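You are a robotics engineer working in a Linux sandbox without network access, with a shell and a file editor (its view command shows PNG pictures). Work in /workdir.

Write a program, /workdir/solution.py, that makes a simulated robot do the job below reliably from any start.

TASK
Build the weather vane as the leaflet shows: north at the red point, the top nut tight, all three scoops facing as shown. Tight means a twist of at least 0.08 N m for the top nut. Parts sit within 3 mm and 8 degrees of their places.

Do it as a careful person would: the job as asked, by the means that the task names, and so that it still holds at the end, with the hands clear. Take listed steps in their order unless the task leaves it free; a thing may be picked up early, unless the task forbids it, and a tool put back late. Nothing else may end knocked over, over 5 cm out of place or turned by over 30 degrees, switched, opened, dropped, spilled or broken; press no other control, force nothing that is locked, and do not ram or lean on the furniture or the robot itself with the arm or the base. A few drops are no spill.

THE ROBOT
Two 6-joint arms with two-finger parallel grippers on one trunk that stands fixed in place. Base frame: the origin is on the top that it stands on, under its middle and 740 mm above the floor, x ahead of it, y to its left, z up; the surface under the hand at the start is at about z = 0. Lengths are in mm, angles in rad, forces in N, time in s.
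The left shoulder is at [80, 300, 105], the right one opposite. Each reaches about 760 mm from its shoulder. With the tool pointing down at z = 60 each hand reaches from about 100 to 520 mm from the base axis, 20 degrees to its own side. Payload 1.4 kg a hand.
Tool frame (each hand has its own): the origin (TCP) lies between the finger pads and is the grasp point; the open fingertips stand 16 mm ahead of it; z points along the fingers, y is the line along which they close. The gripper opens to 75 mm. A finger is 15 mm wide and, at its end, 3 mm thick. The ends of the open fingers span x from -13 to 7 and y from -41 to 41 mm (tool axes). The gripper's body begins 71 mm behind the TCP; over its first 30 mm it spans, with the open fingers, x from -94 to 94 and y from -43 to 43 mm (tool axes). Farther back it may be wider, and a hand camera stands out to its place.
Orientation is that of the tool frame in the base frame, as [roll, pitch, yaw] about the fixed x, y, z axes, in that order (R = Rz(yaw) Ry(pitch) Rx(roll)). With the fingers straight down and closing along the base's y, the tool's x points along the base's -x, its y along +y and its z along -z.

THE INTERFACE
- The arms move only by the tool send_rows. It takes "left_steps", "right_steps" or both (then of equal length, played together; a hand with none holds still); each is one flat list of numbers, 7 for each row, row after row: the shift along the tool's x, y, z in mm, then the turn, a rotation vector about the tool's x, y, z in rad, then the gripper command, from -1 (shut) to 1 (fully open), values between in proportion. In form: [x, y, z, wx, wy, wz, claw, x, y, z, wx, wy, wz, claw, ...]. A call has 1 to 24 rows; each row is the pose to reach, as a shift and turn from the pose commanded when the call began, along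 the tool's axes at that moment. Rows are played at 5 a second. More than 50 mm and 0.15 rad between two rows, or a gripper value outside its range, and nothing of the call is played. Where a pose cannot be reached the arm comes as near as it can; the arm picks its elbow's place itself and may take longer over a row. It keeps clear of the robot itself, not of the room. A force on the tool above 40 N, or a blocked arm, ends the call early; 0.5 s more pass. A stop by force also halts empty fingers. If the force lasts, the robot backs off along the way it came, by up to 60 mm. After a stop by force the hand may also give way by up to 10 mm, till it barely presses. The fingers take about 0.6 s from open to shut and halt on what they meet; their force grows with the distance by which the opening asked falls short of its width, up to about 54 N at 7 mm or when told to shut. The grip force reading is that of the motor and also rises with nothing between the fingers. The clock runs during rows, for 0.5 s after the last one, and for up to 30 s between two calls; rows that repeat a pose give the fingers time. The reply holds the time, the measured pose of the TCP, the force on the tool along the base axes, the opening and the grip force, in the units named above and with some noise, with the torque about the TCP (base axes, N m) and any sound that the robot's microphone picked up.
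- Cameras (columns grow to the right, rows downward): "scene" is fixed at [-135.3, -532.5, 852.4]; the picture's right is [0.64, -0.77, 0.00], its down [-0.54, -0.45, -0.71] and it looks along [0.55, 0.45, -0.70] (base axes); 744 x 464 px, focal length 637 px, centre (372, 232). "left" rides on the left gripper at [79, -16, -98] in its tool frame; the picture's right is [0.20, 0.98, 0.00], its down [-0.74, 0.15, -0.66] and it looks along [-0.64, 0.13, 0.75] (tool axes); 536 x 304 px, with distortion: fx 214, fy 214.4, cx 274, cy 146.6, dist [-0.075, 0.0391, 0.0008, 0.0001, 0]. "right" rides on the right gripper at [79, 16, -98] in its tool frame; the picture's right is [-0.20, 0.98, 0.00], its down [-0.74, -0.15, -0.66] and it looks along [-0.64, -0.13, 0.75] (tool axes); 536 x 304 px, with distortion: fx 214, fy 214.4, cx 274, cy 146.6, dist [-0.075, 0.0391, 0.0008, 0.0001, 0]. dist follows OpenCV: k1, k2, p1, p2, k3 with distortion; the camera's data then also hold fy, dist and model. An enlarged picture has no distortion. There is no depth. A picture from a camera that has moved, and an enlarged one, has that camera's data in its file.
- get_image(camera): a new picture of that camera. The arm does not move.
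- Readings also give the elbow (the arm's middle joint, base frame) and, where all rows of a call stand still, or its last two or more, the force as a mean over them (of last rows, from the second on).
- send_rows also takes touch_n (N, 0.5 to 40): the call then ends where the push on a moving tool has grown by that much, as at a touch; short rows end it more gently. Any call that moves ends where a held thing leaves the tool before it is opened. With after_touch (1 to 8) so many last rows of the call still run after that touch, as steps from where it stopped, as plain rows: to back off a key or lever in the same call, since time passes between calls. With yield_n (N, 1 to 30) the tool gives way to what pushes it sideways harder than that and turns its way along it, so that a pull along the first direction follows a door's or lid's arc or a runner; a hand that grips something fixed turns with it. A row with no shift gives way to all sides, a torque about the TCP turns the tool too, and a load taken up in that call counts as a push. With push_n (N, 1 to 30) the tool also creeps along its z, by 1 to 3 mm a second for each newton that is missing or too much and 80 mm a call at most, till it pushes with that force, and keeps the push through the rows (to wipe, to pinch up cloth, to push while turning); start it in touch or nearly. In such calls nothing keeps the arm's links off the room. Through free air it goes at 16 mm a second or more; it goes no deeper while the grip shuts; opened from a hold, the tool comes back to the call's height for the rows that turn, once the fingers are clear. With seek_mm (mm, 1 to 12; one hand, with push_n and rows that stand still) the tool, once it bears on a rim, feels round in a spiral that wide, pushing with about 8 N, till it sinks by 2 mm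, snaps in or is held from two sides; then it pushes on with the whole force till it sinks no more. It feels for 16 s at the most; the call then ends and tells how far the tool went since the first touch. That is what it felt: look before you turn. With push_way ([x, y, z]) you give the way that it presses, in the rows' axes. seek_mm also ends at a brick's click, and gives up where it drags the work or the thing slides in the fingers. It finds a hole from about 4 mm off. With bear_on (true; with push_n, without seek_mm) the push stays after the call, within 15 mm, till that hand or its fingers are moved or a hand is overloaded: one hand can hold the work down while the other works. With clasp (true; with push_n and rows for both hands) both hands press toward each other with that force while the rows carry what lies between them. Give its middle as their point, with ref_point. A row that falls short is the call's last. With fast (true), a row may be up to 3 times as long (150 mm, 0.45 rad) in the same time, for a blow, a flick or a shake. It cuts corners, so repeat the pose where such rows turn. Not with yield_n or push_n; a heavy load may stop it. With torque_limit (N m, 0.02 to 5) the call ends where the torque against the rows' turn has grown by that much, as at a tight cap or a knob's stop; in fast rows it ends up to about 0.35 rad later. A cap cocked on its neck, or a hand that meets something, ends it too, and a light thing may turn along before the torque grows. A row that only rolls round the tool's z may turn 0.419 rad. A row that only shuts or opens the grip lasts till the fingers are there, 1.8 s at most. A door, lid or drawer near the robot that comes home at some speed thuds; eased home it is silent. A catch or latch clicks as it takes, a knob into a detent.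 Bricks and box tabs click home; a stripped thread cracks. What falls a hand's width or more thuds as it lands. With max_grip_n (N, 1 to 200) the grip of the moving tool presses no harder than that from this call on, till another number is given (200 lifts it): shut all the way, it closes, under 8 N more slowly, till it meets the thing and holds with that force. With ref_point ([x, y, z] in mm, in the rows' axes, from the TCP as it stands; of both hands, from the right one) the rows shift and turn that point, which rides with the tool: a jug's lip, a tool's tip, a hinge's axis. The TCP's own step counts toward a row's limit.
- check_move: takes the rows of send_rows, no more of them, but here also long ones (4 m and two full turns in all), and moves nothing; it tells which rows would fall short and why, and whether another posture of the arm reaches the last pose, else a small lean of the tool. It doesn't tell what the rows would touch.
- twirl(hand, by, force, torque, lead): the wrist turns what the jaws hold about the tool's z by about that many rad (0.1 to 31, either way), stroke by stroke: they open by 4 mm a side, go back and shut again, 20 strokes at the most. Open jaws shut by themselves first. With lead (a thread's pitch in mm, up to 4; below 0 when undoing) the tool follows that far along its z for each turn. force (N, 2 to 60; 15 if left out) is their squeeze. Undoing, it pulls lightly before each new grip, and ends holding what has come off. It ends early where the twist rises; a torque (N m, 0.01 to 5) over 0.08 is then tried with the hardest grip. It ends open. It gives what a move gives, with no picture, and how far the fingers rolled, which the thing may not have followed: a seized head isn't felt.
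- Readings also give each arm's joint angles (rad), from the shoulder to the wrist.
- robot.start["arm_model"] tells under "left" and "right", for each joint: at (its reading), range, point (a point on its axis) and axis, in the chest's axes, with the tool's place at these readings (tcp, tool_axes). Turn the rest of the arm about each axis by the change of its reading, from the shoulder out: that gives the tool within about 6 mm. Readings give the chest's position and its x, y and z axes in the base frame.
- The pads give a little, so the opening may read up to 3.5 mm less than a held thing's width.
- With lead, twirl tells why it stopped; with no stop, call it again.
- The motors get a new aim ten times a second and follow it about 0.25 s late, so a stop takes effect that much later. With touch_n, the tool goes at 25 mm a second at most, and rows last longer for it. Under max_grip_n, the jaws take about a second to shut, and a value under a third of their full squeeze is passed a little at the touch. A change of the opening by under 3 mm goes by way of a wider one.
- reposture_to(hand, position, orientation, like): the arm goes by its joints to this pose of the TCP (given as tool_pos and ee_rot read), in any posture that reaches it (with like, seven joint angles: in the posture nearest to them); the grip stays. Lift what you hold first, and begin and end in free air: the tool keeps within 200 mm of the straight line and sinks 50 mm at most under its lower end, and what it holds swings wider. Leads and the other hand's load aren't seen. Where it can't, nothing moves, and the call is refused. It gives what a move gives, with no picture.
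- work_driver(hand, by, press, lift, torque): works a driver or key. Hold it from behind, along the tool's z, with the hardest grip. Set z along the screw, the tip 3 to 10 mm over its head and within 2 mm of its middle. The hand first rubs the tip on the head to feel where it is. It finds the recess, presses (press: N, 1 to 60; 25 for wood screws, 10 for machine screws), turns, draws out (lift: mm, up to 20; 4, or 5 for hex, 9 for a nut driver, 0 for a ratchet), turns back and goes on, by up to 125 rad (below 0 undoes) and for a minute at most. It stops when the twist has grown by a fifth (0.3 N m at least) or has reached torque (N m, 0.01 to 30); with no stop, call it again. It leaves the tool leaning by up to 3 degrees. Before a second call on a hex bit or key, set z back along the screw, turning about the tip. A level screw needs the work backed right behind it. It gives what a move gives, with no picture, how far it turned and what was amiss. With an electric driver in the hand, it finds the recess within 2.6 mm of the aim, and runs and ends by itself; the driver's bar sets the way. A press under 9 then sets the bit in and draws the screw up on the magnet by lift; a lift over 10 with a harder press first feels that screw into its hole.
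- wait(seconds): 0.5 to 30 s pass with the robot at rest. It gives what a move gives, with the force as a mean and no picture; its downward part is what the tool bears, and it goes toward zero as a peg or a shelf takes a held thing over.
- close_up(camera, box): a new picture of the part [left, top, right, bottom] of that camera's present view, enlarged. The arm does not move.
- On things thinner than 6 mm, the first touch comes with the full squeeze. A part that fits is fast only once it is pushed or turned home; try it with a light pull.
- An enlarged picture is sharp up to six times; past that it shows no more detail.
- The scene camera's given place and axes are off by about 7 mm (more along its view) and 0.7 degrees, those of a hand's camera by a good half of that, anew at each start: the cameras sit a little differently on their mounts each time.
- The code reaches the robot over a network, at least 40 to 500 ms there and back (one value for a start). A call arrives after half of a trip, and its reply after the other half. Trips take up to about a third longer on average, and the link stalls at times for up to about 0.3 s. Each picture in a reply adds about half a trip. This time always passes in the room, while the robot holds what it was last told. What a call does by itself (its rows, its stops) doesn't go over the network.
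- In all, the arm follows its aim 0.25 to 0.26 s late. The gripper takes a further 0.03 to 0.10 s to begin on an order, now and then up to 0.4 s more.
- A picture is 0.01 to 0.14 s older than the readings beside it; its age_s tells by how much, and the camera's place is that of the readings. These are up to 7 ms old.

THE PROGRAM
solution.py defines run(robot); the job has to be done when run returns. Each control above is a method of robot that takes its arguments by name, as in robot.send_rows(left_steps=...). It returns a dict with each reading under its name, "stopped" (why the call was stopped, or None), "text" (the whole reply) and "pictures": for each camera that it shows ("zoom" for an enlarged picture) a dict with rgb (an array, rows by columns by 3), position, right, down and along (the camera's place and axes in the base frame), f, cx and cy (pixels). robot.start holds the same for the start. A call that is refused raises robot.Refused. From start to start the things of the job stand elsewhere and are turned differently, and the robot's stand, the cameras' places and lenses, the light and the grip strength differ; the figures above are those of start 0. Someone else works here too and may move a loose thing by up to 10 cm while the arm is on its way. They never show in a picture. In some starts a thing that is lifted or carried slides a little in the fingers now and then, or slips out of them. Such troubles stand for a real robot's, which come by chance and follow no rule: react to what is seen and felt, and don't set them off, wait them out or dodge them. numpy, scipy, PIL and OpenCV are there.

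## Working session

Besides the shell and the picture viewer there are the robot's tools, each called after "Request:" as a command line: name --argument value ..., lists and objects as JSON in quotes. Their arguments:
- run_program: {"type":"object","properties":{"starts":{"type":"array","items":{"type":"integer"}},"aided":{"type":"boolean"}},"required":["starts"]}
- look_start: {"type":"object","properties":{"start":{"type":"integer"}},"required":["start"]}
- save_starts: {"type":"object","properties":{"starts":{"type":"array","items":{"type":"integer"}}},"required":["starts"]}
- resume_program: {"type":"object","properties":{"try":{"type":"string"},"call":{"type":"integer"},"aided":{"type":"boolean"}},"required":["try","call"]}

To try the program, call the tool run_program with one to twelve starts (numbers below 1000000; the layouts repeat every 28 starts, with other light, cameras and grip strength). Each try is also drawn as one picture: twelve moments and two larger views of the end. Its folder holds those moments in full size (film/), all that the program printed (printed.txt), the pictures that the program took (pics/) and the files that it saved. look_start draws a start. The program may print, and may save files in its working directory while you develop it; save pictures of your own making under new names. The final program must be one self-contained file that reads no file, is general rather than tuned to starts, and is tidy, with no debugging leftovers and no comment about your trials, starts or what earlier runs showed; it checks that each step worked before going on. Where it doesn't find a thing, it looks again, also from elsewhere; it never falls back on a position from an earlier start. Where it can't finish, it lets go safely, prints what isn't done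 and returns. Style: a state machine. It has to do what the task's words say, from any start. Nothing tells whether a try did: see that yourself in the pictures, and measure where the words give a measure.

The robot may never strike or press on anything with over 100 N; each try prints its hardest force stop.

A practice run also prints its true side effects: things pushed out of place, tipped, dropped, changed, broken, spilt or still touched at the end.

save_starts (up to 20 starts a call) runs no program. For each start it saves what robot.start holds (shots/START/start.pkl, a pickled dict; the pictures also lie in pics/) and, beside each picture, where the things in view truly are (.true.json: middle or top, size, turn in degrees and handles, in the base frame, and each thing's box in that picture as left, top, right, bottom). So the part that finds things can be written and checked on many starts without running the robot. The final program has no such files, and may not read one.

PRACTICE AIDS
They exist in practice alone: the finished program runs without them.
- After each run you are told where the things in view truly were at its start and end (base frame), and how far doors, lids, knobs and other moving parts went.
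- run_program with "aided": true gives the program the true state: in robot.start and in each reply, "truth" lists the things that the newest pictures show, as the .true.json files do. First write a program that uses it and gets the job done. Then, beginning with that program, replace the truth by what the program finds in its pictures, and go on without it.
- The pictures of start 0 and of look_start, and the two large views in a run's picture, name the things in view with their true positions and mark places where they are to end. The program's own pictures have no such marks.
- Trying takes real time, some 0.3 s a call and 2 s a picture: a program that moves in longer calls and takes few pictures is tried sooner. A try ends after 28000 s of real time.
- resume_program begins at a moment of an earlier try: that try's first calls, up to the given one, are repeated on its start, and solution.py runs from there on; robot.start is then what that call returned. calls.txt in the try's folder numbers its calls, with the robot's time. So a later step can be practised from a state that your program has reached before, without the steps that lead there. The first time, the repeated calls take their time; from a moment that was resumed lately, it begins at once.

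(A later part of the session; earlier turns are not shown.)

```bash
cd /workdir; cat src/f_arm.py src/g_room.py
```

```text
# ---------------------------------------------------------------- moving an arm

class Setback(Exception):
    """A step went wrong; the job may go on after a new look."""


# Spreads of an arm's errors: six joint zeros, the pose of its foot and the pose of its camera.
SPREADS = np.r_[np.array([0.4, 0.5, 1.5, 2, 2, 2.5]) * DEG, 6, 4, 2.5, np.array([0.2, 0.4, 0.2]) * DEG,
                3, 3, 3, np.array([0.2, 0.3, 0.2]) * DEG]
USUAL_ERRORS = np.r_[np.zeros(10), -0.85 * DEG, np.zeros(7)]
JOINT_SPRINGS = np.array([80, 80, 80, 10, 10, 10]) * 1000.0


class Link:
    """The robot and its latest readings, which both arms share."""

    def __init__(self, robot):
        self.robot = robot
        self.note(robot.start)

    def note(self, reply):
        self.readings = reply
        self.poses = {name: pose(reply[f'{name}_tool_pos'],
                                 Rotation.from_euler('xyz', reply[f'{name}_ee_rot']).as_matrix())
                      for name in ('left', 'right')}


class Arm:
    """One arm. Joint angles are as read; poses are true ones unless they are called read."""

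    def __init__(self, link, name):
        self.link, self.name, self.side = link, name, 1 if name == 'left' else -1
        self.aim, self.opening = self.read_pose(), 75.0
        picture = link.robot.start['pictures'][name]
        view = View(picture)
        self.mount, self.lens = inv(self.aim) @ view.pose, (view.f, view.centre + 0.5, view.size)
        self.errors, self.sightings, self.fingers = USUAL_ERRORS.copy(), [], None
        self.held, self.grip = None, np.eye(4)

    def reading(self, what):
        return self.link.readings[f'{self.name}_{what}']

    def read_pose(self):
        return self.link.poses[self.name]

    @property
    def q(self):
        return inverse(self.side, self.read_pose())

    @property
    def tool(self):
        return self.tool_at(self.q)

    def foot(self, errors):
        return shifted(turned_about(np.eye(4), np.array([60, 300 * self.side, 60]), errors[9:12]), errors[6:9])

    def tool_at(self, q, errors=None):
        errors = self.errors if errors is None else errors
        return self.foot(errors) @ forward(self.side, q + errors[:6] + sag(self.side, q))

    def camera(self, errors=None):
        """The camera's pose in the tool's frame."""
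        errors = self.errors if errors is None else errors
        return nudged(self.mount, errors[12:])

    def joints(self, T):
        q = inverse(self.side, inv(self.foot(self.errors)) @ T) - self.errors[:6]
        return q - sag(self.side, q)

    def load(self, opening=None):
        """Balls round the hand and round what it holds, in the tool's frame."""
        balls = hand_balls(self.side, self.reading('grip_width') if opening is None else opening)
        return np.vstack([balls, placed(self.held.shape.filling, self.grip)]) if self.held else balls

    def balls(self, q, load):
        """Centres (n, balls, 3) and radii of the load's balls and then of the links', for joint angles (n, 6)."""
        q = np.atleast_2d(q)
        shoulder, elbow, wrist, cuff, tool = chain(self.side, q + self.errors[:6] + sag(self.side, q))
        links = [wrist + cuff @ [x, 0, -WRIST] for x in (70, 40)]
        links += [wrist + t * (elbow - wrist) for t in (0, 0.2, 0.4, 0.6, 0.8)]
        links += [elbow + t * (shoulder - elbow) for t in (0, 0.2, 0.4, 0.6, 0.8)]
        riding = load[:, :3] @ tool[:, :3, :3].transpose(0, 2, 1) + tool[:, None, :3, 3]
        centres = apply(self.foot(self.errors), np.concatenate([riding, np.stack(links, 1)], 1))
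        return centres, np.r_[load[:, 3], 38, 38, 45, 42, 42, 42, 50, 52, 45, 42, 42, 45]

    def body(self, q=None, load=None):
        """Balls (x, y, z, radius) round the whole arm, at one or more postures."""
        centres, radii = self.balls(self.q if q is None else q, self.load() if load is None else load)
        return np.c_[centres.reshape(-1, 3), np.tile(radii, len(centres))]

    def play(self, read_poses, rest=0, **options):
        """Plays one row for each read pose. Returns why the robot stopped, if it did."""
        read_poses = list(read_poses) + [read_poses[-1]] * rest
        claw = float(np.clip(self.opening / 37.5 - 1, -1, 1))
        for first in range(0, len(read_poses), 24):
            chunk = read_poses[first:first + 24]
            steps = [inv(self.aim) @ T for T in chunk]
            rows = [float(value) for D in steps for value in (*D[:3, 3], *rotvec(D), claw)]
            reply = self.link.robot.send_rows(**{f'{self.name}_steps': rows}, **options)
            self.link.note(reply)
            self.aim = chunk[-1]
            if reply['stopped'] or 'push_n' in options or 'yield_n' in options:
                self.aim = self.read_pose()
                return reply['stopped']
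            if 'out of reach' in reply['text']:
                self.aim = self.read_pose()
                return 'out of reach'
        return None

    def rows(self, route, pace):
        """Read poses along a route of joint angles, eased at both ends, at most pace mm apart."""
        route = np.vstack([inverse(self.side, self.aim), route])
        fine = np.vstack([np.linspace(a, b, 12, endpoint=False) for a, b in zip(route, route[1:])] + [route[-1]])
        poses = forward(self.side, fine)
        shifts = np.linalg.norm(np.diff(poses[:, :3, 3], axis=0), axis=1)
        turns = Rotation.from_matrix(poses[1:, :3, :3] @ poses[:-1, :3, :3].transpose(0, 2, 1)).magnitude()
        clock = np.r_[0, np.cumsum(np.maximum(shifts / pace, turns / min(0.135, pace / 150)) + 1e-9)]
        speeds = np.r_[0.5, np.ones(int(np.ceil(clock[-1])) - 1), 0.5] if clock[-1] > 1 else np.ones(1)
        ticks = np.cumsum(speeds) / speeds.sum() * clock[-1]
        return list(forward(self.side, np.stack([np.interp(ticks, clock, column) for column in fine.T], -1)))

    def follow(self, route, pace=40, rest=0, **options):
        """Goes along a route of joint angles through free air."""
        stopped = self.play(self.rows(route, pace), rest, **options)
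        miss = difference(self.aim, self.read_pose())
        if stopped or norm(miss[:3]) > 20 or norm(miss[3:]) > 6 * DEG:
            self.aim = self.read_pose()
            raise Setback(f'the {self.name} arm was held up ({stopped})')

    def line(self, T):
        """Joint angles along the straight way to a pose."""
        start = self.tool_at(inverse(self.side, self.aim))
        step = difference(T, start)
        count = int(max(norm(step[:3]) / 15, norm(step[3:]) / 0.08)) + 1
        route = self.joints(np.array([nudged(start, step * k / count) for k in range(1, count + 1)]))
        if slack(route).min() < 0:
            raise Setback(f'the {self.name} arm cannot reach that far')
        return route

    def glide(self, T, pace=15, rest=0):
        self.follow(self.line(T), pace, rest)

    def settle(self, T, within=0.8, tries=2):
        """Brings the tool to a pose close by, making up for the friction in the joints."""
        for _ in range(tries):
            miss = difference(T, self.tool)
            if norm(miss[:3]) < within and norm(miss[3:]) < within * DEG:
                break
            self.glide(nudged(self.tool_at(inverse(self.side, self.aim)), 0.7 * miss), 6, 2)

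    def pressing(self, T, point, force):
        """The read pose to command so that the tool, held at T by what it touches at point, pushes with force."""
        q = self.joints(T)
        tools = forward(self.side, q + np.vstack([np.zeros(6), 1e-4 * np.eye(6)]))
        places = tools @ np.r_[apply(inv(T), point), 1]
        torques = (places[1:, :3] - places[0, :3]) @ force / 1e-4
        return forward(self.side, q + torques / JOINT_SPRINGS)

    def set_jaws(self, opening, rest=0, **options):
        self.opening = opening
        self.play([self.aim], rest, **options)

    def blind(self, local):
        """Which points, given in the camera's frame, are out of its picture or behind the open hand."""
        f, centre, size = self.lens
        pixels = local[..., :2] / np.maximum(local[..., 2:], 1) * f + centre
        mask = np.ones(size[::-1], np.uint8)
        mask[14:-40, 20:-20] = 0
        for *place, radius in placed(finger_pair(75), inv(self.camera())):
            spot = np.array(place[:2]) / place[2] * f + centre
            cv2.circle(mask, tuple(spot.astype(int)), int(radius / place[2] * f + 7), 1, -1)
        pixels = np.clip(np.nan_to_num(pixels), 0, size - 1).astype(int)
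        return mask[pixels[..., 1], pixels[..., 0]] > 0

    def look(self, points=None, border=12):
        """A picture of the hand's camera, enlarged round the points if there are any."""
        f, centre, size = self.lens
        if points is None:
            picture = self.link.robot.get_image(camera=self.name)['pictures'][self.name]
        else:
            local = apply(inv(self.tool @ self.camera()), points)
            flat = local[:, :2] / np.maximum(local[:, 2:], 20)
            square = np.minimum(np.sum(flat ** 2, 1, keepdims=True), 2)
            pixels = np.clip(flat * (1 - 0.075 * square + 0.039 * square ** 2) * f + centre, 0, size)
            low, high = pixels.min(0), pixels.max(0)
            half = np.clip(np.max(((high - low) / 2 + border) / size), 0.09, 0.5) * size
            middle = np.clip((low + high) / 2, half, size - half)
            frame = [int(round(value)) for value in (*(middle - half), *(middle + half))]
            picture = self.link.robot.close_up(camera=self.name, box=frame)['pictures']['zoom']
        view = View(picture)
        self.link.poses[self.name] = view.pose @ inv(self.mount)
        view.pose = self.tool @ self.camera()
        return view


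# ---------------------------------------------------------------- the room and ways through it

class Thing:
    def __init__(self, kind, shape, T=None):
        self.kind, self.shape, self.pose = kind, shape, T

    @property
    def centre(self):
        return apply(self.pose, self.shape.middle)

    @property
    def corners(self):
        return apply(self.pose, np.vstack(self.shape.corners))


class Cloud:
    """Balls (x, y, z, radius) as an obstacle."""

    def __init__(self, balls):
        sizes = np.ceil(2 * np.log2(np.maximum(balls[:, 3], 4)))
        self.groups = [(cKDTree(balls[sizes == size, :3]), balls[sizes == size, 3].max()) for size in np.unique(sizes)]
        self.low, self.high = (balls[:, :3] - balls[:, 3:]).min(0), (balls[:, :3] + balls[:, 3:]).max(0)

    def gap(self, points, within):
        gap = np.linalg.norm(np.maximum(np.maximum(self.low - points, points - self.high), 0), axis=-1)
        near = gap < within
        if near.any():
            gap[near] = np.min([tree.query(points[near])[0] - radius for tree, radius in self.groups], 0)
        return gap


TRUNK = Block(box((-250, 55), 116, (0, 800)))
FEET = Block(*(box((-30, 112), (y - 104, y + 104), (0, 8)) for y in (-300, 300)))
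BOARD = box((-135, 215), 900, (-BOARD_TOP, 0))
RACKS = Shape([(box((RACK_X - 10, RACK_X + 10), span, (0, RACK_TOP)), 'wood') for span in ((150, 420), (-395, -165))]
              + [(lathe([(4, 0), (4, 20)], 12) + peg, 'wood') for peg in ((-60, 160, 0), (30, 270, 0))])
BYSTANDERS = [np.vstack([box((226, 450), (-80, 475), (-11, -11)), box((335, 450), (-80, 475), (270, 270))]),
              box((-25, 95), (455, 580), (-11, 12)), box((-20, 88), (468, 565), (0, 58))]
HEADROOM = 82.0


class Room:
    """What stands where, and how far an arm keeps from it."""

    def __init__(self, arms):
        self.arms, self.things, self.base = arms, [], None
        self.fixtures = [Thing('trunk', TRUNK, np.eye(4))]
        self.random = np.random.default_rng(0)

    def set_base(self, T):
        """The racks, the leaflet and the ball's tray stand round the base on and by its board."""
        self.base = Thing('base', BASE, T)
        self.racks = Thing('racks', RACKS, T)
        self.board = Thing('board', Block(BOARD), T)
        self.fixtures = [self.fixtures[0], Thing('feet', FEET, np.eye(4)), self.base, self.racks, self.board]
        self.fixtures += [Thing('bystander', Block(corners), T) for corners in BYSTANDERS]

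    def floor(self, point):
        """Height of the board or the table under a point."""
        local = apply(inv(self.board.pose), point)
        return BOARD_TOP if np.all((local[:2] > BOARD.min(0)[:2]) & (local[:2] < BOARD.max(0)[:2])) else 0.0

    def other(self, arm):
        return self.arms[arm is self.arms[0]]

    def obstacles(self, arm=None, but=()):
        """All that stands about, and the second arm if the first is named."""
        held = [a.held for a in self.arms]
        found = [t for t in self.fixtures + self.things if t.pose is not None and t not in held and t not in but]
        return found + ([self.bulk(self.other(arm).body())] if arm else [])

    @staticmethod
    def bulk(balls):
        return Thing('arm', Cloud(balls + [0, 0, 0, 10]), np.eye(4))

    @staticmethod
    def gaps(centres, radii, obstacles, within=30):
        """Least distance from the obstacles and from the table of each set of balls."""
        gap = np.minimum((centres[..., 2] - radii).min(1), within)
        low, high = (centres - radii[:, None]).min((0, 1)), (centres + radii[:, None]).max((0, 1))
        for thing in obstacles:
            if isinstance(thing.shape, Block):
                outside = np.maximum(np.maximum(low - thing.centre, thing.centre - high), 0)
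                if norm(outside) > norm(thing.shape.half) + within:
                    continue
            gap = np.minimum(gap, (thing.shape.gap(apply(inv(thing.pose), centres), radii + within) - radii).min(1))
        return gap

    def clearance(self, arm, q, load, obstacles, within=30):
        """How far the arm, in each posture, keeps from the obstacles and its hand from its own links."""
        if not len(q):
            return np.zeros(0)
        centres, radii = arm.balls(q, load)
        hand, sizes = centres[:, :len(load):3], radii[:len(load):3]
        foot = np.maximum(np.linalg.norm(hand[..., :2] - [60, 300 * arm.side], axis=-1) - 62, hand[..., 2] - 165)
        upper = np.linalg.norm(hand[:, :, None] - centres[:, None, -5:], axis=-1).min(2) - 55
        return np.minimum(self.gaps(centres, radii, obstacles, within), (np.minimum(foot, upper) - sizes).min(1))

    def route(self, arm, goal, margin=16):
        """Joint angles that take an arm to a posture, high above the loose things and clear of the rest."""
        start, load, obstacles = inverse(arm.side, arm.aim), arm.load(), self.obstacles(arm)
        levers = np.array([380, 400, 330, 220, 170, 110])

        def measures(q):
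            centres, radii = arm.balls(q, load)
            return np.c_[self.clearance(arm, q, load, obstacles, margin + 2), (centres[..., 2] - radii).min(1)]

        ends = measures(np.array([start, goal])) - [1.5, 3]

        def free(vias):
            points = np.vstack([start, *vias, goal])
            way = np.r_[0, np.cumsum(np.linalg.norm(np.diff(points, axis=0) * levers, axis=1) + 1e-6)]
            for spacing in (110, 18):
                at = np.arange(spacing / 2, way[-1], spacing)
                if len(at):
                    q = np.stack([np.interp(at, way, column) for column in points.T], -1)
                    ramp = np.minimum(ends[0] + np.outer(at, [0.08, 0.25]), ends[1] + np.outer(way[-1] - at, [0.08, 0.25]))
                    if np.any(measures(q) < np.minimum(ramp, [margin, HEADROOM])):
                        return False
            return True

        def raised(q, by):
            return np.clip(q + by * np.array([0, -1, -0.3, 0.3, 0, 0]), REACH_LOW, REACH_HIGH)

        def length(vias):
            return np.linalg.norm(np.diff(np.vstack([start, *vias, goal]), axis=0) * levers, axis=1).sum()

        options = [[]] + [[raised((start + goal) / 2, by)] for by in (0.1, 0.2, 0.35, 0.5, 0.7)]
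        options += [[raised(start, a), raised(goal, b)] for a in (0.1, 0.25, 0.5, 0.8) for b in (0.1, 0.25, 0.5, 0.8)]
        for spread in np.linspace(0.1, 0.7, 160):
            vias = [q + self.random.normal(0, spread, 6) * [0.8, 0.6, 0.8, 0.8, 0.6, 0.6] for q in (start, goal)]
            options.append([raised(q, self.random.uniform(0, spread)) for q in vias])
        for vias in sorted(options, key=length):
            if free(vias):
                return np.vstack([*vias, goal])
        return None

    def travel(self, arm, goal, pace=45, rest=0):
        """Takes an arm to a posture; the second arm makes way if it has to."""
        route = self.route(arm, goal)
        if route is None and not self.is_parked(self.other(arm)):
            self.park(self.other(arm))
            route = self.route(arm, goal)
        if route is None:
            raise Setback(f'no free way for the {arm.name} arm')
        arm.follow(route, pace, rest)

    @staticmethod
    def parking(arm):
        return np.array([0.45 * arm.side, -0.35, 1.6, 1.1, 0, 0])

    def is_parked(self, arm):
        return np.abs(arm.q - self.parking(arm)).max() < 0.1

    def park(self, arm):
        route = self.route(arm, self.parking(arm))
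        if route is None:
            raise Setback(f'no free way for the {arm.name} arm')
        arm.follow(route)

    def make_way(self, arm, postures, load):
        """Parks the second arm if it is near the postures that an arm is going to take."""
        other = self.other(arm)
        if self.gaps(*arm.balls(postures, load), [self.bulk(other.body())]).min() < 18 and not self.is_parked(other):
            self.park(other)

    def screen(self, view, but=()):
        """Tells a view what may block its sight."""
        things = [t for t in self.obstacles(but=but) if isinstance(t.shape, Shape)]
        view.blockers = [(t.shape, t.pose, 0.5) for t in things]
        view.blockers += [(a.held.shape, a.tool @ a.grip, 0.5) for a in self.arms if a.held and a.held not in but]
        view.balls = np.vstack([a.body(load=hand_balls(a.side, a.reading('grip_width'))) for a in self.arms])
        view.balls = view.balls[np.linalg.norm(view.balls[:, :3] - view.eye, axis=1) > view.balls[:, 3] + 3]
        return view

    def viewpoint(self, arm, points, eyes, costs, busy=None, margin=20, taste=None):
        """The posture that puts an arm's camera at the cheapest of the eyes from which the points are in sight.

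        busy are the balls of the second arm where it is going to be; taste gives the cost of postures.
        """
        count, camera = len(eyes), arm.camera()
        aslant = np.c_[self.random.uniform(-0.6, 0.6, count), self.random.uniform(-0.45, -0.1, count), np.ones(count)]
        sight = unit(points.mean(0) - eyes)
        across = np.cross(Z, sight) + self.random.normal(0, 0.8, (count, 3))

        def triad(first, second):
            third = unit(np.cross(first, second))
            return np.stack([first, np.cross(third, first), third], -1)

        tools = np.tile(np.eye(4), (count, 1, 1))
        tools[:, :3, :3] = triad(sight, across) @ triad(unit(aslant) @ camera[:3, :3].T, Y).transpose(0, 2, 1)
        tools[:, :3, 3] = eyes - tools[:, :3, :3] @ camera[:3, 3]
        q = arm.joints(tools)
        good = comfort(q) > 0.02
        q, tools, eyes = q[good], tools[good], eyes[good]
        blind = arm.blind((points - eyes[:, None]) @ (tools[:, :3, :3] @ camera[:3, :3]))
        plain = costs[good] + 0.12 * np.linalg.norm(q - arm.q, axis=1) + (taste(q) if taste else 0)
        order = np.argsort(plain + 4 * blind.mean(1))
        busy = self.other(arm).body() if busy is None else busy
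        obstacles, load = self.obstacles() + [self.bulk(busy)], arm.load(75)
        solid = [t for t in self.obstacles() if isinstance(t.shape, Shape)]
        best, best_cost, tried = None, np.inf, 0
        for first in range(0, min(len(order), 1200), 30):
            batch = order[first:first + 30]
            if tried > 80 or plain[batch[0]] + 4 * blind[batch[0]].mean() > best_cost:
                break
            batch = batch[self.clearance(arm, q[batch], load[-45:], obstacles, margin + 1) > margin]
            for i in batch[self.clearance(arm, q[batch], load, obstacles, margin + 1) > margin]:
                hidden, tried = blind[i] | behind_balls(busy, eyes[i], points), tried + 1
                for thing in solid:
                    back = inv(thing.pose)
                    hidden |= thing.shape.hides(apply(back, eyes[i]), apply(back, points), -0.5)
                if plain[i] + 4 * hidden.mean() < best_cost:
                    best, best_cost = q[i], plain[i] + 4 * hidden.mean()
        return best

    def visit(self, arm, *wishes, **more):
        """Takes an arm, with open fingers, to a viewpoint. Returns whether there is one."""
        q = self.viewpoint(arm, *wishes, **more)
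        if q is not None:
            arm.opening = 75
            self.travel(arm, q, rest=2)
        return q is not None

    def around(self, point, distances, elevations, count=6000):
        """Eyes round a point, with their bearings, their elevations and their distances."""
        bearing = self.random.uniform(-np.pi, np.pi, count)
        elevation, distance = self.random.uniform(*elevations, count), self.random.uniform(*distances, count)
        ways = np.c_[np.cos(bearing) * np.cos(elevation), np.sin(bearing) * np.cos(elevation), np.sin(elevation)]
        return point + ways * distance[:, None], bearing, elevation, distance
```

```bash
cd /workdir; cat src/h_cal.py src/i_find.py src/j_grip.py
```

```text
# ---------------------------------------------------------------- finding the base and calibrating on it

def whitener(info, shift, turn):
    """Turns the misfit of a pose into units of its spread, which is at least shift and turn."""
    spread = np.linalg.inv(info + stiffness(50, 0.5)) + np.linalg.inv(stiffness(shift, turn))
    return np.linalg.cholesky(np.linalg.inv(spread)).T


def sight_fingers(room, arm):
    """Measures where an arm's camera sits by looking at its open fingers."""
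    shape = finger_shape(arm.reading('grip_width'))
    view = arm.look(apply(arm.tool, box((-10, 10), 90, (-25, 16))), 20)
    view.pose = arm.mount
    found = fit(shape, np.eye(4), [view], stiffness(3, 0.3 * DEG), (8, 5, 3, 2))
    if found.score > 0.45:
        arm.fingers = inv(arm.mount) @ found.pose, whitener(found.info + stiffness(9, 0.3 * DEG), 0.6, 1)


def fit_base(view, guesses, reach):
    """The base as one view shows it, wherever that puts it."""
    best = Fit(guesses[0])
    for start in slide(BASE, guesses, view, reach, 3, 2.0):
        found = fit(BASE, start.pose, [view], stiffness(15, 4 * DEG), (10, 6, 3, 1.5, 1.2))
        best = max(best, found, key=lambda f: f.score)
        if best.score > 0.6:
            break
    return best


def redness(view, points):
    colours = view.sample(view.log, view.project(points)[None])[0]
    return float(np.median(colours @ CONTRAST['red']))


def search_base(view):
    """Looks for the base all over the space in front of the robot, and for the red point on it."""
    found = []
    for x, y in itertools.product((230, 330, 430), range(-200, 301, 100)):
        guesses = [upright((x, y, BOARD_TOP), yaw * DEG) for yaw in range(-40, 41, 10)]
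        if view.sees(apply(guesses[0], ring(60, DISC_TOP, 8))).all():
            found += slide(BASE, guesses, view, 65, 1, 3.0)
    best = Fit(np.eye(4))
    for start in sorted(found, key=lambda f: -f.score)[:3]:
        sizes = [shifted(start.pose, (start.pose[:3, 3] - view.eye) * share) for share in (-0.06, 0, 0.06)]
        best = max(best, fit_base(view, sizes, 15), key=lambda f: f.score)
    ways = [best.pose @ upright((0, 0, 0), k * np.pi / 2) for k in range(4)]
    reds = np.array([redness(view, apply(T, box((20, 32), 6, (DISC_TOP, DISC_TOP)))) for T in ways])
    if best.score < 0.42 or reds.max() < np.median(reds) + 0.15:
        return None
    return Fit(ways[reds.argmax()], best.score, best.info)


def note_base(arm, view, found):
    arm.sightings.append((arm.q, inv(view.pose) @ found.pose, whitener(found.info, 0.3, 0.12 * DEG)))


def calibrate(room, base):
    """Fits the errors of both arms, and the place of the base, to all that the cameras have seen."""
    def misfits(values):
        place, out = upright((*values[:2], BOARD_TOP), values[2]), []
        for arm, scaled in zip(room.arms, values[3:].reshape(2, -1)):
            errors = USUAL_ERRORS + SPREADS * scaled
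            camera = arm.camera(errors)
            out.append(scaled)
            if arm.fingers:
                out.append(arm.fingers[1] @ difference(camera @ arm.fingers[0], np.eye(4)))
            if arm.sightings:
                q, seen, weights = (np.array(column) for column in zip(*arm.sightings))
                T = arm.tool_at(q, errors) @ camera @ seen
                turns = Rotation.from_matrix(T[:, :3, :3] @ place[:3, :3].T).as_rotvec()
                out.append(np.einsum('nij,nj->ni', weights, np.c_[T[:, :3, 3] - place[:3, 3], turns]).ravel())
        return np.concatenate(out)

    start = np.concatenate([base[:2, 3], [azimuth(base[:3, 0])]] + [(a.errors - USUAL_ERRORS) / SPREADS for a in room.arms])
    values = least_squares(misfits, start, loss='soft_l1', f_scale=2, max_nfev=25, ftol=1e-3).x
    for arm, scaled in zip(room.arms, values[3:].reshape(2, -1)):
        arm.errors = USUAL_ERRORS + SPREADS * scaled
    room.set_base(upright((*values[:2], BOARD_TOP), values[2]))


def find_base(room):
    """Raises both arms and looks down from one place after another until the base is found."""
    for arm in room.arms:
        room.park(arm)
        sight_fingers(room, arm)
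    room.fixtures.append(Thing('unknown', Block(np.vstack([box((150, 900), 1600, (0, 175)), box((600, 900), 1600, (0, 300))])), np.eye(4)))
    for attempt, y in enumerate((60, 30, 200, -120, 100, 0)):
        arm, middle = room.arms[attempt % 2], np.array([300, y, 30.0])
        eyes, _, elevation, _ = room.around(middle, (340, 420), (45 * DEG, 80 * DEG))
        if room.visit(arm, middle + grid(200, 300), eyes, -elevation, margin=25):
            view = room.screen(arm.look())
            found = search_base(view)
            if found:
                note_base(arm, view, found)
                return calibrate(room, found.pose)
    raise Setback('the base was not found')


def learn_arm(room, arm, count=6):
    """Looks at the base in postures that differ as much as they can, to learn the arm's errors."""
    tried = [q for q, _, _ in arm.sightings]

    def sameness(q):
        return -np.min([np.linalg.norm((q - old) * [1, 1, 1, 1, 0.8, 0.6], axis=1) for old in tried or [arm.q]], 0)

    for _ in range(2 * count):
        if len(arm.sightings) >= count:
            return
        base = room.base.pose
        points = apply(base, np.vstack([ring(80, DISC_TOP + 1, 12), [[0, 0, MAST_TOP + 1]]]))
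        eyes, _, _, distance = room.around(base[:3, 3] + 50 * Z, (210, 330), (20 * DEG, 70 * DEG))
        sure = len(arm.sightings) > 1
        if not room.visit(arm, points, eyes, distance / 400, margin=22 if sure else 29, taste=sameness if sure else None):
            continue
        tried.append(arm.q)
        view = room.screen(arm.look(points, 10 if sure else 30), [room.base])
        turns = (0,) if sure else (-5 * DEG, 0, 5 * DEG)
        sight = base[:3, 3] - view.eye
        guesses = [shifted(turned_about(base, base[:3, 3], unit(sight) * turn), sight * share)
                   for turn in turns for share in ((0,) if sure else (-0.04, 0, 0.04))]
        found = fit_base(view, guesses, 15 if sure else 45)
        print('base', arm.name, round(found.score, 2), difference(found.pose, base) * [1, 1, 1, 57, 57, 57])
        if found.score > 0.42:
            note_base(arm, view, found)
            calibrate(room, base)
    if len(arm.sightings) < 3:
        raise Setback(f'the {arm.name} camera does not find the base')


# ---------------------------------------------------------------- finding the loose parts

# The colours of the parts against grey, as log(red / green) and log(blue / green).
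HUES = {'scoop': (0.72, -0.98), 'nut': (-0.34, 0.48), 'north': (0.75, -0.06), 'south': (-0.26, 0.41),
        'east': (0.2, -0.98), 'west': (-0.43, -0.31)}
TABLE = np.array([[60.0, -620], [640, 720]])


@functools.cache
def rests(kind):
    """The rotations in which a part may lie about."""
    def turned(pitch, roll, period, step):
        tilt = rot(Y * pitch * DEG) @ rot(X * roll * DEG)
        return [rot(Z * yaw * DEG) @ tilt for yaw in np.arange(0, period, step)]

    if kind == 'scoop':
        ways = [(pitch, 0, 360, 15) for pitch in (-54, -75, -105, 0, 90)] + [(-50, roll, 360, 20) for roll in (-60, 60)]
    elif kind in SIGNS:
        ways = [(0, 0, 180, 12), (90, 0, 360, 10), (0, 90, 360, 12), (0, 180, 180, 12)]
    else:
        ways = {'sleeve': [(0, 0, 1, 1), (90, 0, 180, 7.5)], 'nut': [(0, 0, 1, 1), (180, 0, 1, 1), (90, 0, 360, 20)],
                'arrow': [(0, 0, 360, 5), (0, 90, 360, 5), (0, -90, 360, 5)],
                'wheel': [(0, 0, 120, 5), (180, 0, 120, 5)]}[kind]
    return [turn for way in ways for turn in turned(*way)]


def laid(shape, turn, place):
    """The pose of a shape, so turned, that has its middle above a place and its lowest point level with it."""
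    corners = np.vstack(shape.corners) @ turn.T
    return pose(place - np.r_[(turn @ shape.middle)[:2], corners[:, 2].min()], turn)


def hue_match(view, kind):
    """Which pixels have a part's colour."""
    chroma = view.log[..., ::2] - view.log[..., 1:2]
    plain = np.abs(chroma).max(2) < 0.25
    chroma = chroma - (np.median(chroma[plain], 0) if plain.mean() > 0.1 else 0)
    hue = np.array(HUES[kind])
    along = chroma @ hue / (hue @ hue)
    return (along > 0.5) & (np.abs(chroma @ [-hue[1], hue[0]]) / (hue @ hue) < 0.33 * along)


def colour_share(view, kind, T):
    """How much of the part's outline, at this pose, is filled with its colour."""
    shape = SHAPES[kind]
    points = apply(T, np.vstack([c.mean(0) + 0.7 * (c - c.mean(0)) for c in shape.corners]))
    pixels = view.project(points[view.sees(points)]).round().astype(int)
    if not len(pixels):
        return 0.0
    if kind in HUES:
        return float(hue_match(view, kind)[pixels[:, 1], pixels[:, 0]].mean())
    colours = view.log[pixels[:, 1], pixels[:, 0]]
    lightness = colours.mean(1) - np.median(view.log)
    return float(np.mean((np.ptp(colours, axis=1) < 0.3) & (lightness < -0.25 if kind == 'arrow' else lightness > -0.7)))


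def mask_known(room, view):
    """Marks the pixels that show what is known already, or no part of the table."""
    width, height = view.size
    pixels = np.stack(np.meshgrid(np.arange(1, width, 3), np.arange(1, height, 3)), -1)
    points = view.on_level(pixels.reshape(-1, 2), BOARD_TOP)
    blockers = view.blockers
    view.blockers = [(t.shape, t.pose, 3) for t in room.obstacles() if t.kind != 'board']
    free = view.sees(points) & np.all((points[:, :2] > TABLE[0]) & (points[:, :2] < TABLE[1]), 1)
    view.blockers = blockers
    known = cv2.resize((~free).reshape(pixels.shape[:2]).astype(np.uint8), (width, height), interpolation=cv2.INTER_NEAREST)
    view.known, view.layers = cv2.dilate(known, np.ones((5, 5))) > 0, {}


def coloured_leads(room, view, kind):
    """Places where a patch of a part's colour lies."""
    patches = cv2.morphologyEx((hue_match(view, kind) & ~view.known).astype(np.uint8), cv2.MORPH_CLOSE, np.ones((5, 5)))
    _, _, stats, middles = cv2.connectedComponentsWithStats(patches)
    places = view.on_level(middles[1:], 25)
    areas = stats[1:, cv2.CC_STAT_AREA] * ((places - view.eye) @ view.pose[:3, 2] / view.f) ** 2
    return [places[i] for i in np.argsort(-areas)[:5] if areas[i] > 110]


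def plain_leads(room, view, kind):
    """Places where the outline of a part without colour suits the edges that nothing else explains."""
    edges = np.max([view.edges(1.0, 0, sector) for sector in range(0, 8, 2)], 0) > 0.45
    points = view.on_level(np.argwhere(edges)[:, ::-1], 20)
    local = np.abs(apply(inv(room.board.pose), points) - room.board.shape.middle) - room.board.shape.half
    points = points[(np.abs(local[:, :2].max(1)) > 10) & (np.linalg.norm(points - view.eye, axis=1) < 600)]
    cells, counts = np.unique(np.round(points[:, :2] / 80), axis=0, return_counts=True)
    found, shape = [], SHAPES[kind]
    for cell in 80 * cells[np.argsort(-counts)[:min(9, np.sum(counts > 25))]]:
        place = np.r_[cell, room.floor(np.r_[cell, 0])]
        found += slide(shape, [laid(shape, turn, place) for turn in rests(kind)], view, 52, 1, 2.0, True)
    places = []
    for lead in sorted(found, key=lambda f: -f.score):
        place = apply(lead.pose, shape.middle)
        if lead.score > 0.33 and all(norm(place - other) > 25 for other in places):
            places.append(place)
    return places[:3]


def resting_prior(room, shape, T):
    """Information on the pose of a part at rest: less where an edge or a rack may prop it up."""
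    corners = apply(T, np.vstack(shape.corners))
    floors = {room.floor(corner + way) for corner in corners[::5] for way in (8 * X, -8 * X, 8 * Y, -8 * Y)}
    propped = len(floors) > 1 or room.gaps(corners[None], np.zeros(len(corners)), [room.racks, room.base]) < 0
    propped |= min(t.shape.gap(apply(inv(t.pose), corners), 10).min() for t in (room.racks, room.base)) < 8
    tilt = 20 if shape is SHAPES['scoop'] else 7 if propped else 1.5
    return stiffness((8, 8, 6 if propped else 1.5), np.array([tilt, tilt, 15]) * DEG)


def identify(room, view, kind, place, reach):
    """The best fit of a part, in whatever way it lies, near a place in a view."""
    shape, fits = SHAPES[kind], []
    floors = {room.floor(place + reach * way) for way in (X, -X, Y, -Y)}
    starts = []
    for floor, turn in itertools.product(floors, rests(kind)):
        T = laid(shape, turn, np.r_[place[:2], floor])
        middle = apply(T, shape.middle)
        starts.append(shifted(T, view.on_level(view.project(place), middle[2]) - middle))
    for start in slide(shape, starts, view, reach, 6, 1.5, True):
        fits.append(fit(shape, start.pose, [view], resting_prior(room, shape, start.pose), (5, 3, 1.5, 1)))
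    if not fits:
        return Fit(np.eye(4))
    best = max(fits, key=lambda f: f.score * min(1, f.share / 0.8))
    starts = [best.pose]
    if kind == 'scoop':
        starts += [best.pose @ pose(turn=rot(X * spin * DEG)) for spin in range(15, 360, 15)]
        starts = [best.pose] + [start.pose for start in slide(shape, starts, view, 1, 3, 1.0)]
        starts = [max((fit(shape, T, [view], stiffness(3, 10 * DEG), (3, 1.5, 1)) for T in starts), key=lambda f: f.score).pose]
    return best_fit(shape, starts, [view], resting_prior(room, shape, starts[0]), tries=12)


# ---------------------------------------------------------------- choosing a grip

BACK_OFF = 48.0


@functools.cache
def grip_table(kind):
    """Tool poses in a part's frame that grip it, with the part's width between the pads and a cost."""
    rows = []

    def add(turn, point, width, cost, depths):
        for depth, extra in depths:
            rows.append((pose(point, turn) @ pose((3, 0, -depth)), width, cost + extra))

    def lean_turn(heading, lean):
        return leaning((0, 0, 0), heading * DEG, lean * DEG)[:3, :3]

    if kind in SIGNS:
        for heading, lean in itertools.product((90, 270), range(-90, 91, 10)):
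            add(lean_turn(heading, lean), (0, 0, 33), 5, abs(lean - 10) / 90, ((6, 0), (11, 0.3)))
        for heading, lean in itertools.product((0, 180), range(-100, 101, 10)):
            add(lean_turn(heading, lean), (0, 0, 31), 34, 1.2 + abs(lean) / 200, ((7, 0), (11, 0.2), (13, 0.5)))
    elif kind == 'scoop':
        for spin, lean in itertools.product(range(-75, 76, 15), range(-180, 180, 15)):
            for flip in (0, 180):
                turn = rot(X * spin * DEG) @ lean_turn(180, lean) @ rot(Z * flip * DEG)
                cost = abs(spin) / 70 + 0.3 * bool(flip) + abs(lean - 55) / 200
                add(turn, (-1.5, 0, 0), 40, cost, ((6, 0), (10, 0.4)))
    else:
        width, heights, ideal = {'sleeve': (18, ((55, 0), (44, 0.4)), 45), 'arrow': (19, ((33, 0), (27, 0.3)), 35),
                                 'wheel': (24, ((13, 0), (15.5, 0.3), (18, 0.9)), 30), 'nut': (26, ((11, 0),), 35)}[kind]
        for heading, lean, (height, cost) in itertools.product(range(0, 360, 15), range(-20, 121, 10), heights):
            add(lean_turn(heading, lean), (0, 0, height), width, cost + abs(lean - ideal) / 80, ((6, 0), (10.5, 0.3)))
    poses, widths, costs = (np.array(column) for column in zip(*rows))
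    good = np.ones(len(poses), bool)
    for width in np.unique(widths):
        for spare, back in ((3, 0), (14, 0), (14, 12), (14, 25)):
            balls, some = hand_balls(0, width + spare), good & (widths == width)
            centres = (balls[:, :3] - back * Z) @ poses[some, :3, :3].transpose(0, 2, 1) + poses[some, None, :3, 3]
            good[some] = (SHAPES[kind].gap(centres, balls[:, 3] + 1) - balls[:, 3]).min(1) > 0.8
    return poses[good], widths[good], costs[good]


def raised_by(T, heights):
    """Poses (..., 4, 4) moved up by each of the heights, which make a new last axis."""
    return T[..., None, :, :] + np.array([pose(Z * height) - np.eye(4) for height in heights])


def backed_by(T, distances):
    return T[..., None, :, :] @ np.array([pose(-Z * distance) for distance in distances])


def strain(q):
    """The cost of a row of postures (..., n, 6): none where all joints are well inside their ranges."""
    spare = comfort(q).min(-1)
    return np.where(spare > 0, 1.5 * np.maximum(1 - spare / 0.22, 0) ** 2 + 0.1 * np.abs(q[..., 0, 4]), np.inf)


def squeeze(gap, least):
    """The cost of passing an obstacle at this distance."""
    return np.where(gap > least, 1.5 * np.maximum(1 - (gap - least) / 8, 0) ** 2, np.inf)


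class Goal:
    """Poses that are equally good for a part, and how far above them its way down begins."""

    def __init__(self, poses, rise, costs=0.0):
        self.poses, self.rise = np.array(poses), rise
        self.costs = np.zeros(len(self.poses)) + costs


class Plan:
    def __init__(self, arm, grip, width, spare, goal, cost):
        self.arm, self.grip, self.width, self.spare, self.goal, self.cost = arm, grip, width, spare, goal, cost


class Planner:
    """Finds grips by which a part can be taken from where it is and be set where it is to go."""

    def __init__(self, room, thing):
        self.room, self.thing = room, thing
        self.grips, self.widths, self.costs = grip_table(thing.kind)
        self.obstacles = room.obstacles(but=[thing])

    def taking(self, arm, tools):
        return arm.joints(np.concatenate([backed_by(tools, (0, 12, 28, BACK_OFF)), raised_by(tools, (20,))], -3))

    def setting(self, arm, tools, rise):
        heights = np.linspace(0, rise, int(rise / 30) + 2)
        return arm.joints(np.concatenate([backed_by(tools, (0, 15, 35)), raised_by(tools, heights[1:])], -3))

    def room_to_take(self, arm, q, width):
        """The cost of the room round the open fingers, and how much wider than the part they open."""
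        best = np.inf, 0
        for spare, extra in ((24, 0), (14, 0.3), (8, 0.9)):
            gap = self.room.clearance(arm, q, hand_balls(arm.side, width + spare), self.obstacles, 10)
            best = min(best, (extra + float(squeeze(gap.min(), 1.0)), spare))
            if best[0] <= extra + 0.3:
                break
        return best

    def room_to_set(self, arm, q, width):
        gap = self.room.clearance(arm, q, hand_balls(arm.side, width + 9), self.obstacles, 10)
        return float(squeeze(gap.min(), 1.0))

    def plan(self, start, goal, arms, extra=0.0, effort=500):
        """The cheapest plan from a start pose to a goal, or None; extra is a cost for each arm and grip."""
        pairs, postures = [], {}
        for a, arm in enumerate(arms):
            take = self.taking(arm, start @ self.grips)
            costs = self.costs + strain(take) + (np.zeros((len(arms), len(self.grips))) + extra)[a]
            some = np.nonzero(np.isfinite(costs))[0]
            tools = goal.poses[None] @ self.grips[some, None]
            ends = arm.joints(raised_by(tools, (0, goal.rise)))
            total = costs[some, None] + goal.costs + strain(ends) + 0.15 * np.abs(ends[..., 0, 5])
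            pairs += [(total[i, k], a, some[i], k) for i, k in zip(*np.nonzero(np.isfinite(total)))]
            postures[a] = take
        best, taken, checks = None, {}, 0
        for cost, a, i, k in sorted(pairs):
            if checks > effort or (best and best.cost <= cost + 0.1):
                break
            if (a, i) not in taken:
                taken[a, i], checks = self.room_to_take(arms[a], postures[a][i], self.widths[i]), checks + 1
            cost += taken[a, i][0]
            if cost < (best.cost - 0.1 if best else np.inf):
                q, checks = self.setting(arms[a], goal.poses[k] @ self.grips[i], goal.rise), checks + 1
                cost += self.room_to_set(arms[a], q, self.widths[i]) if comfort(q).min() > 0 else np.inf
                if cost < (best.cost if best else np.inf):
                    best = Plan(arms[a], self.grips[i], self.widths[i], taken[a, i][1], goal.poses[k], cost)
        return best
```

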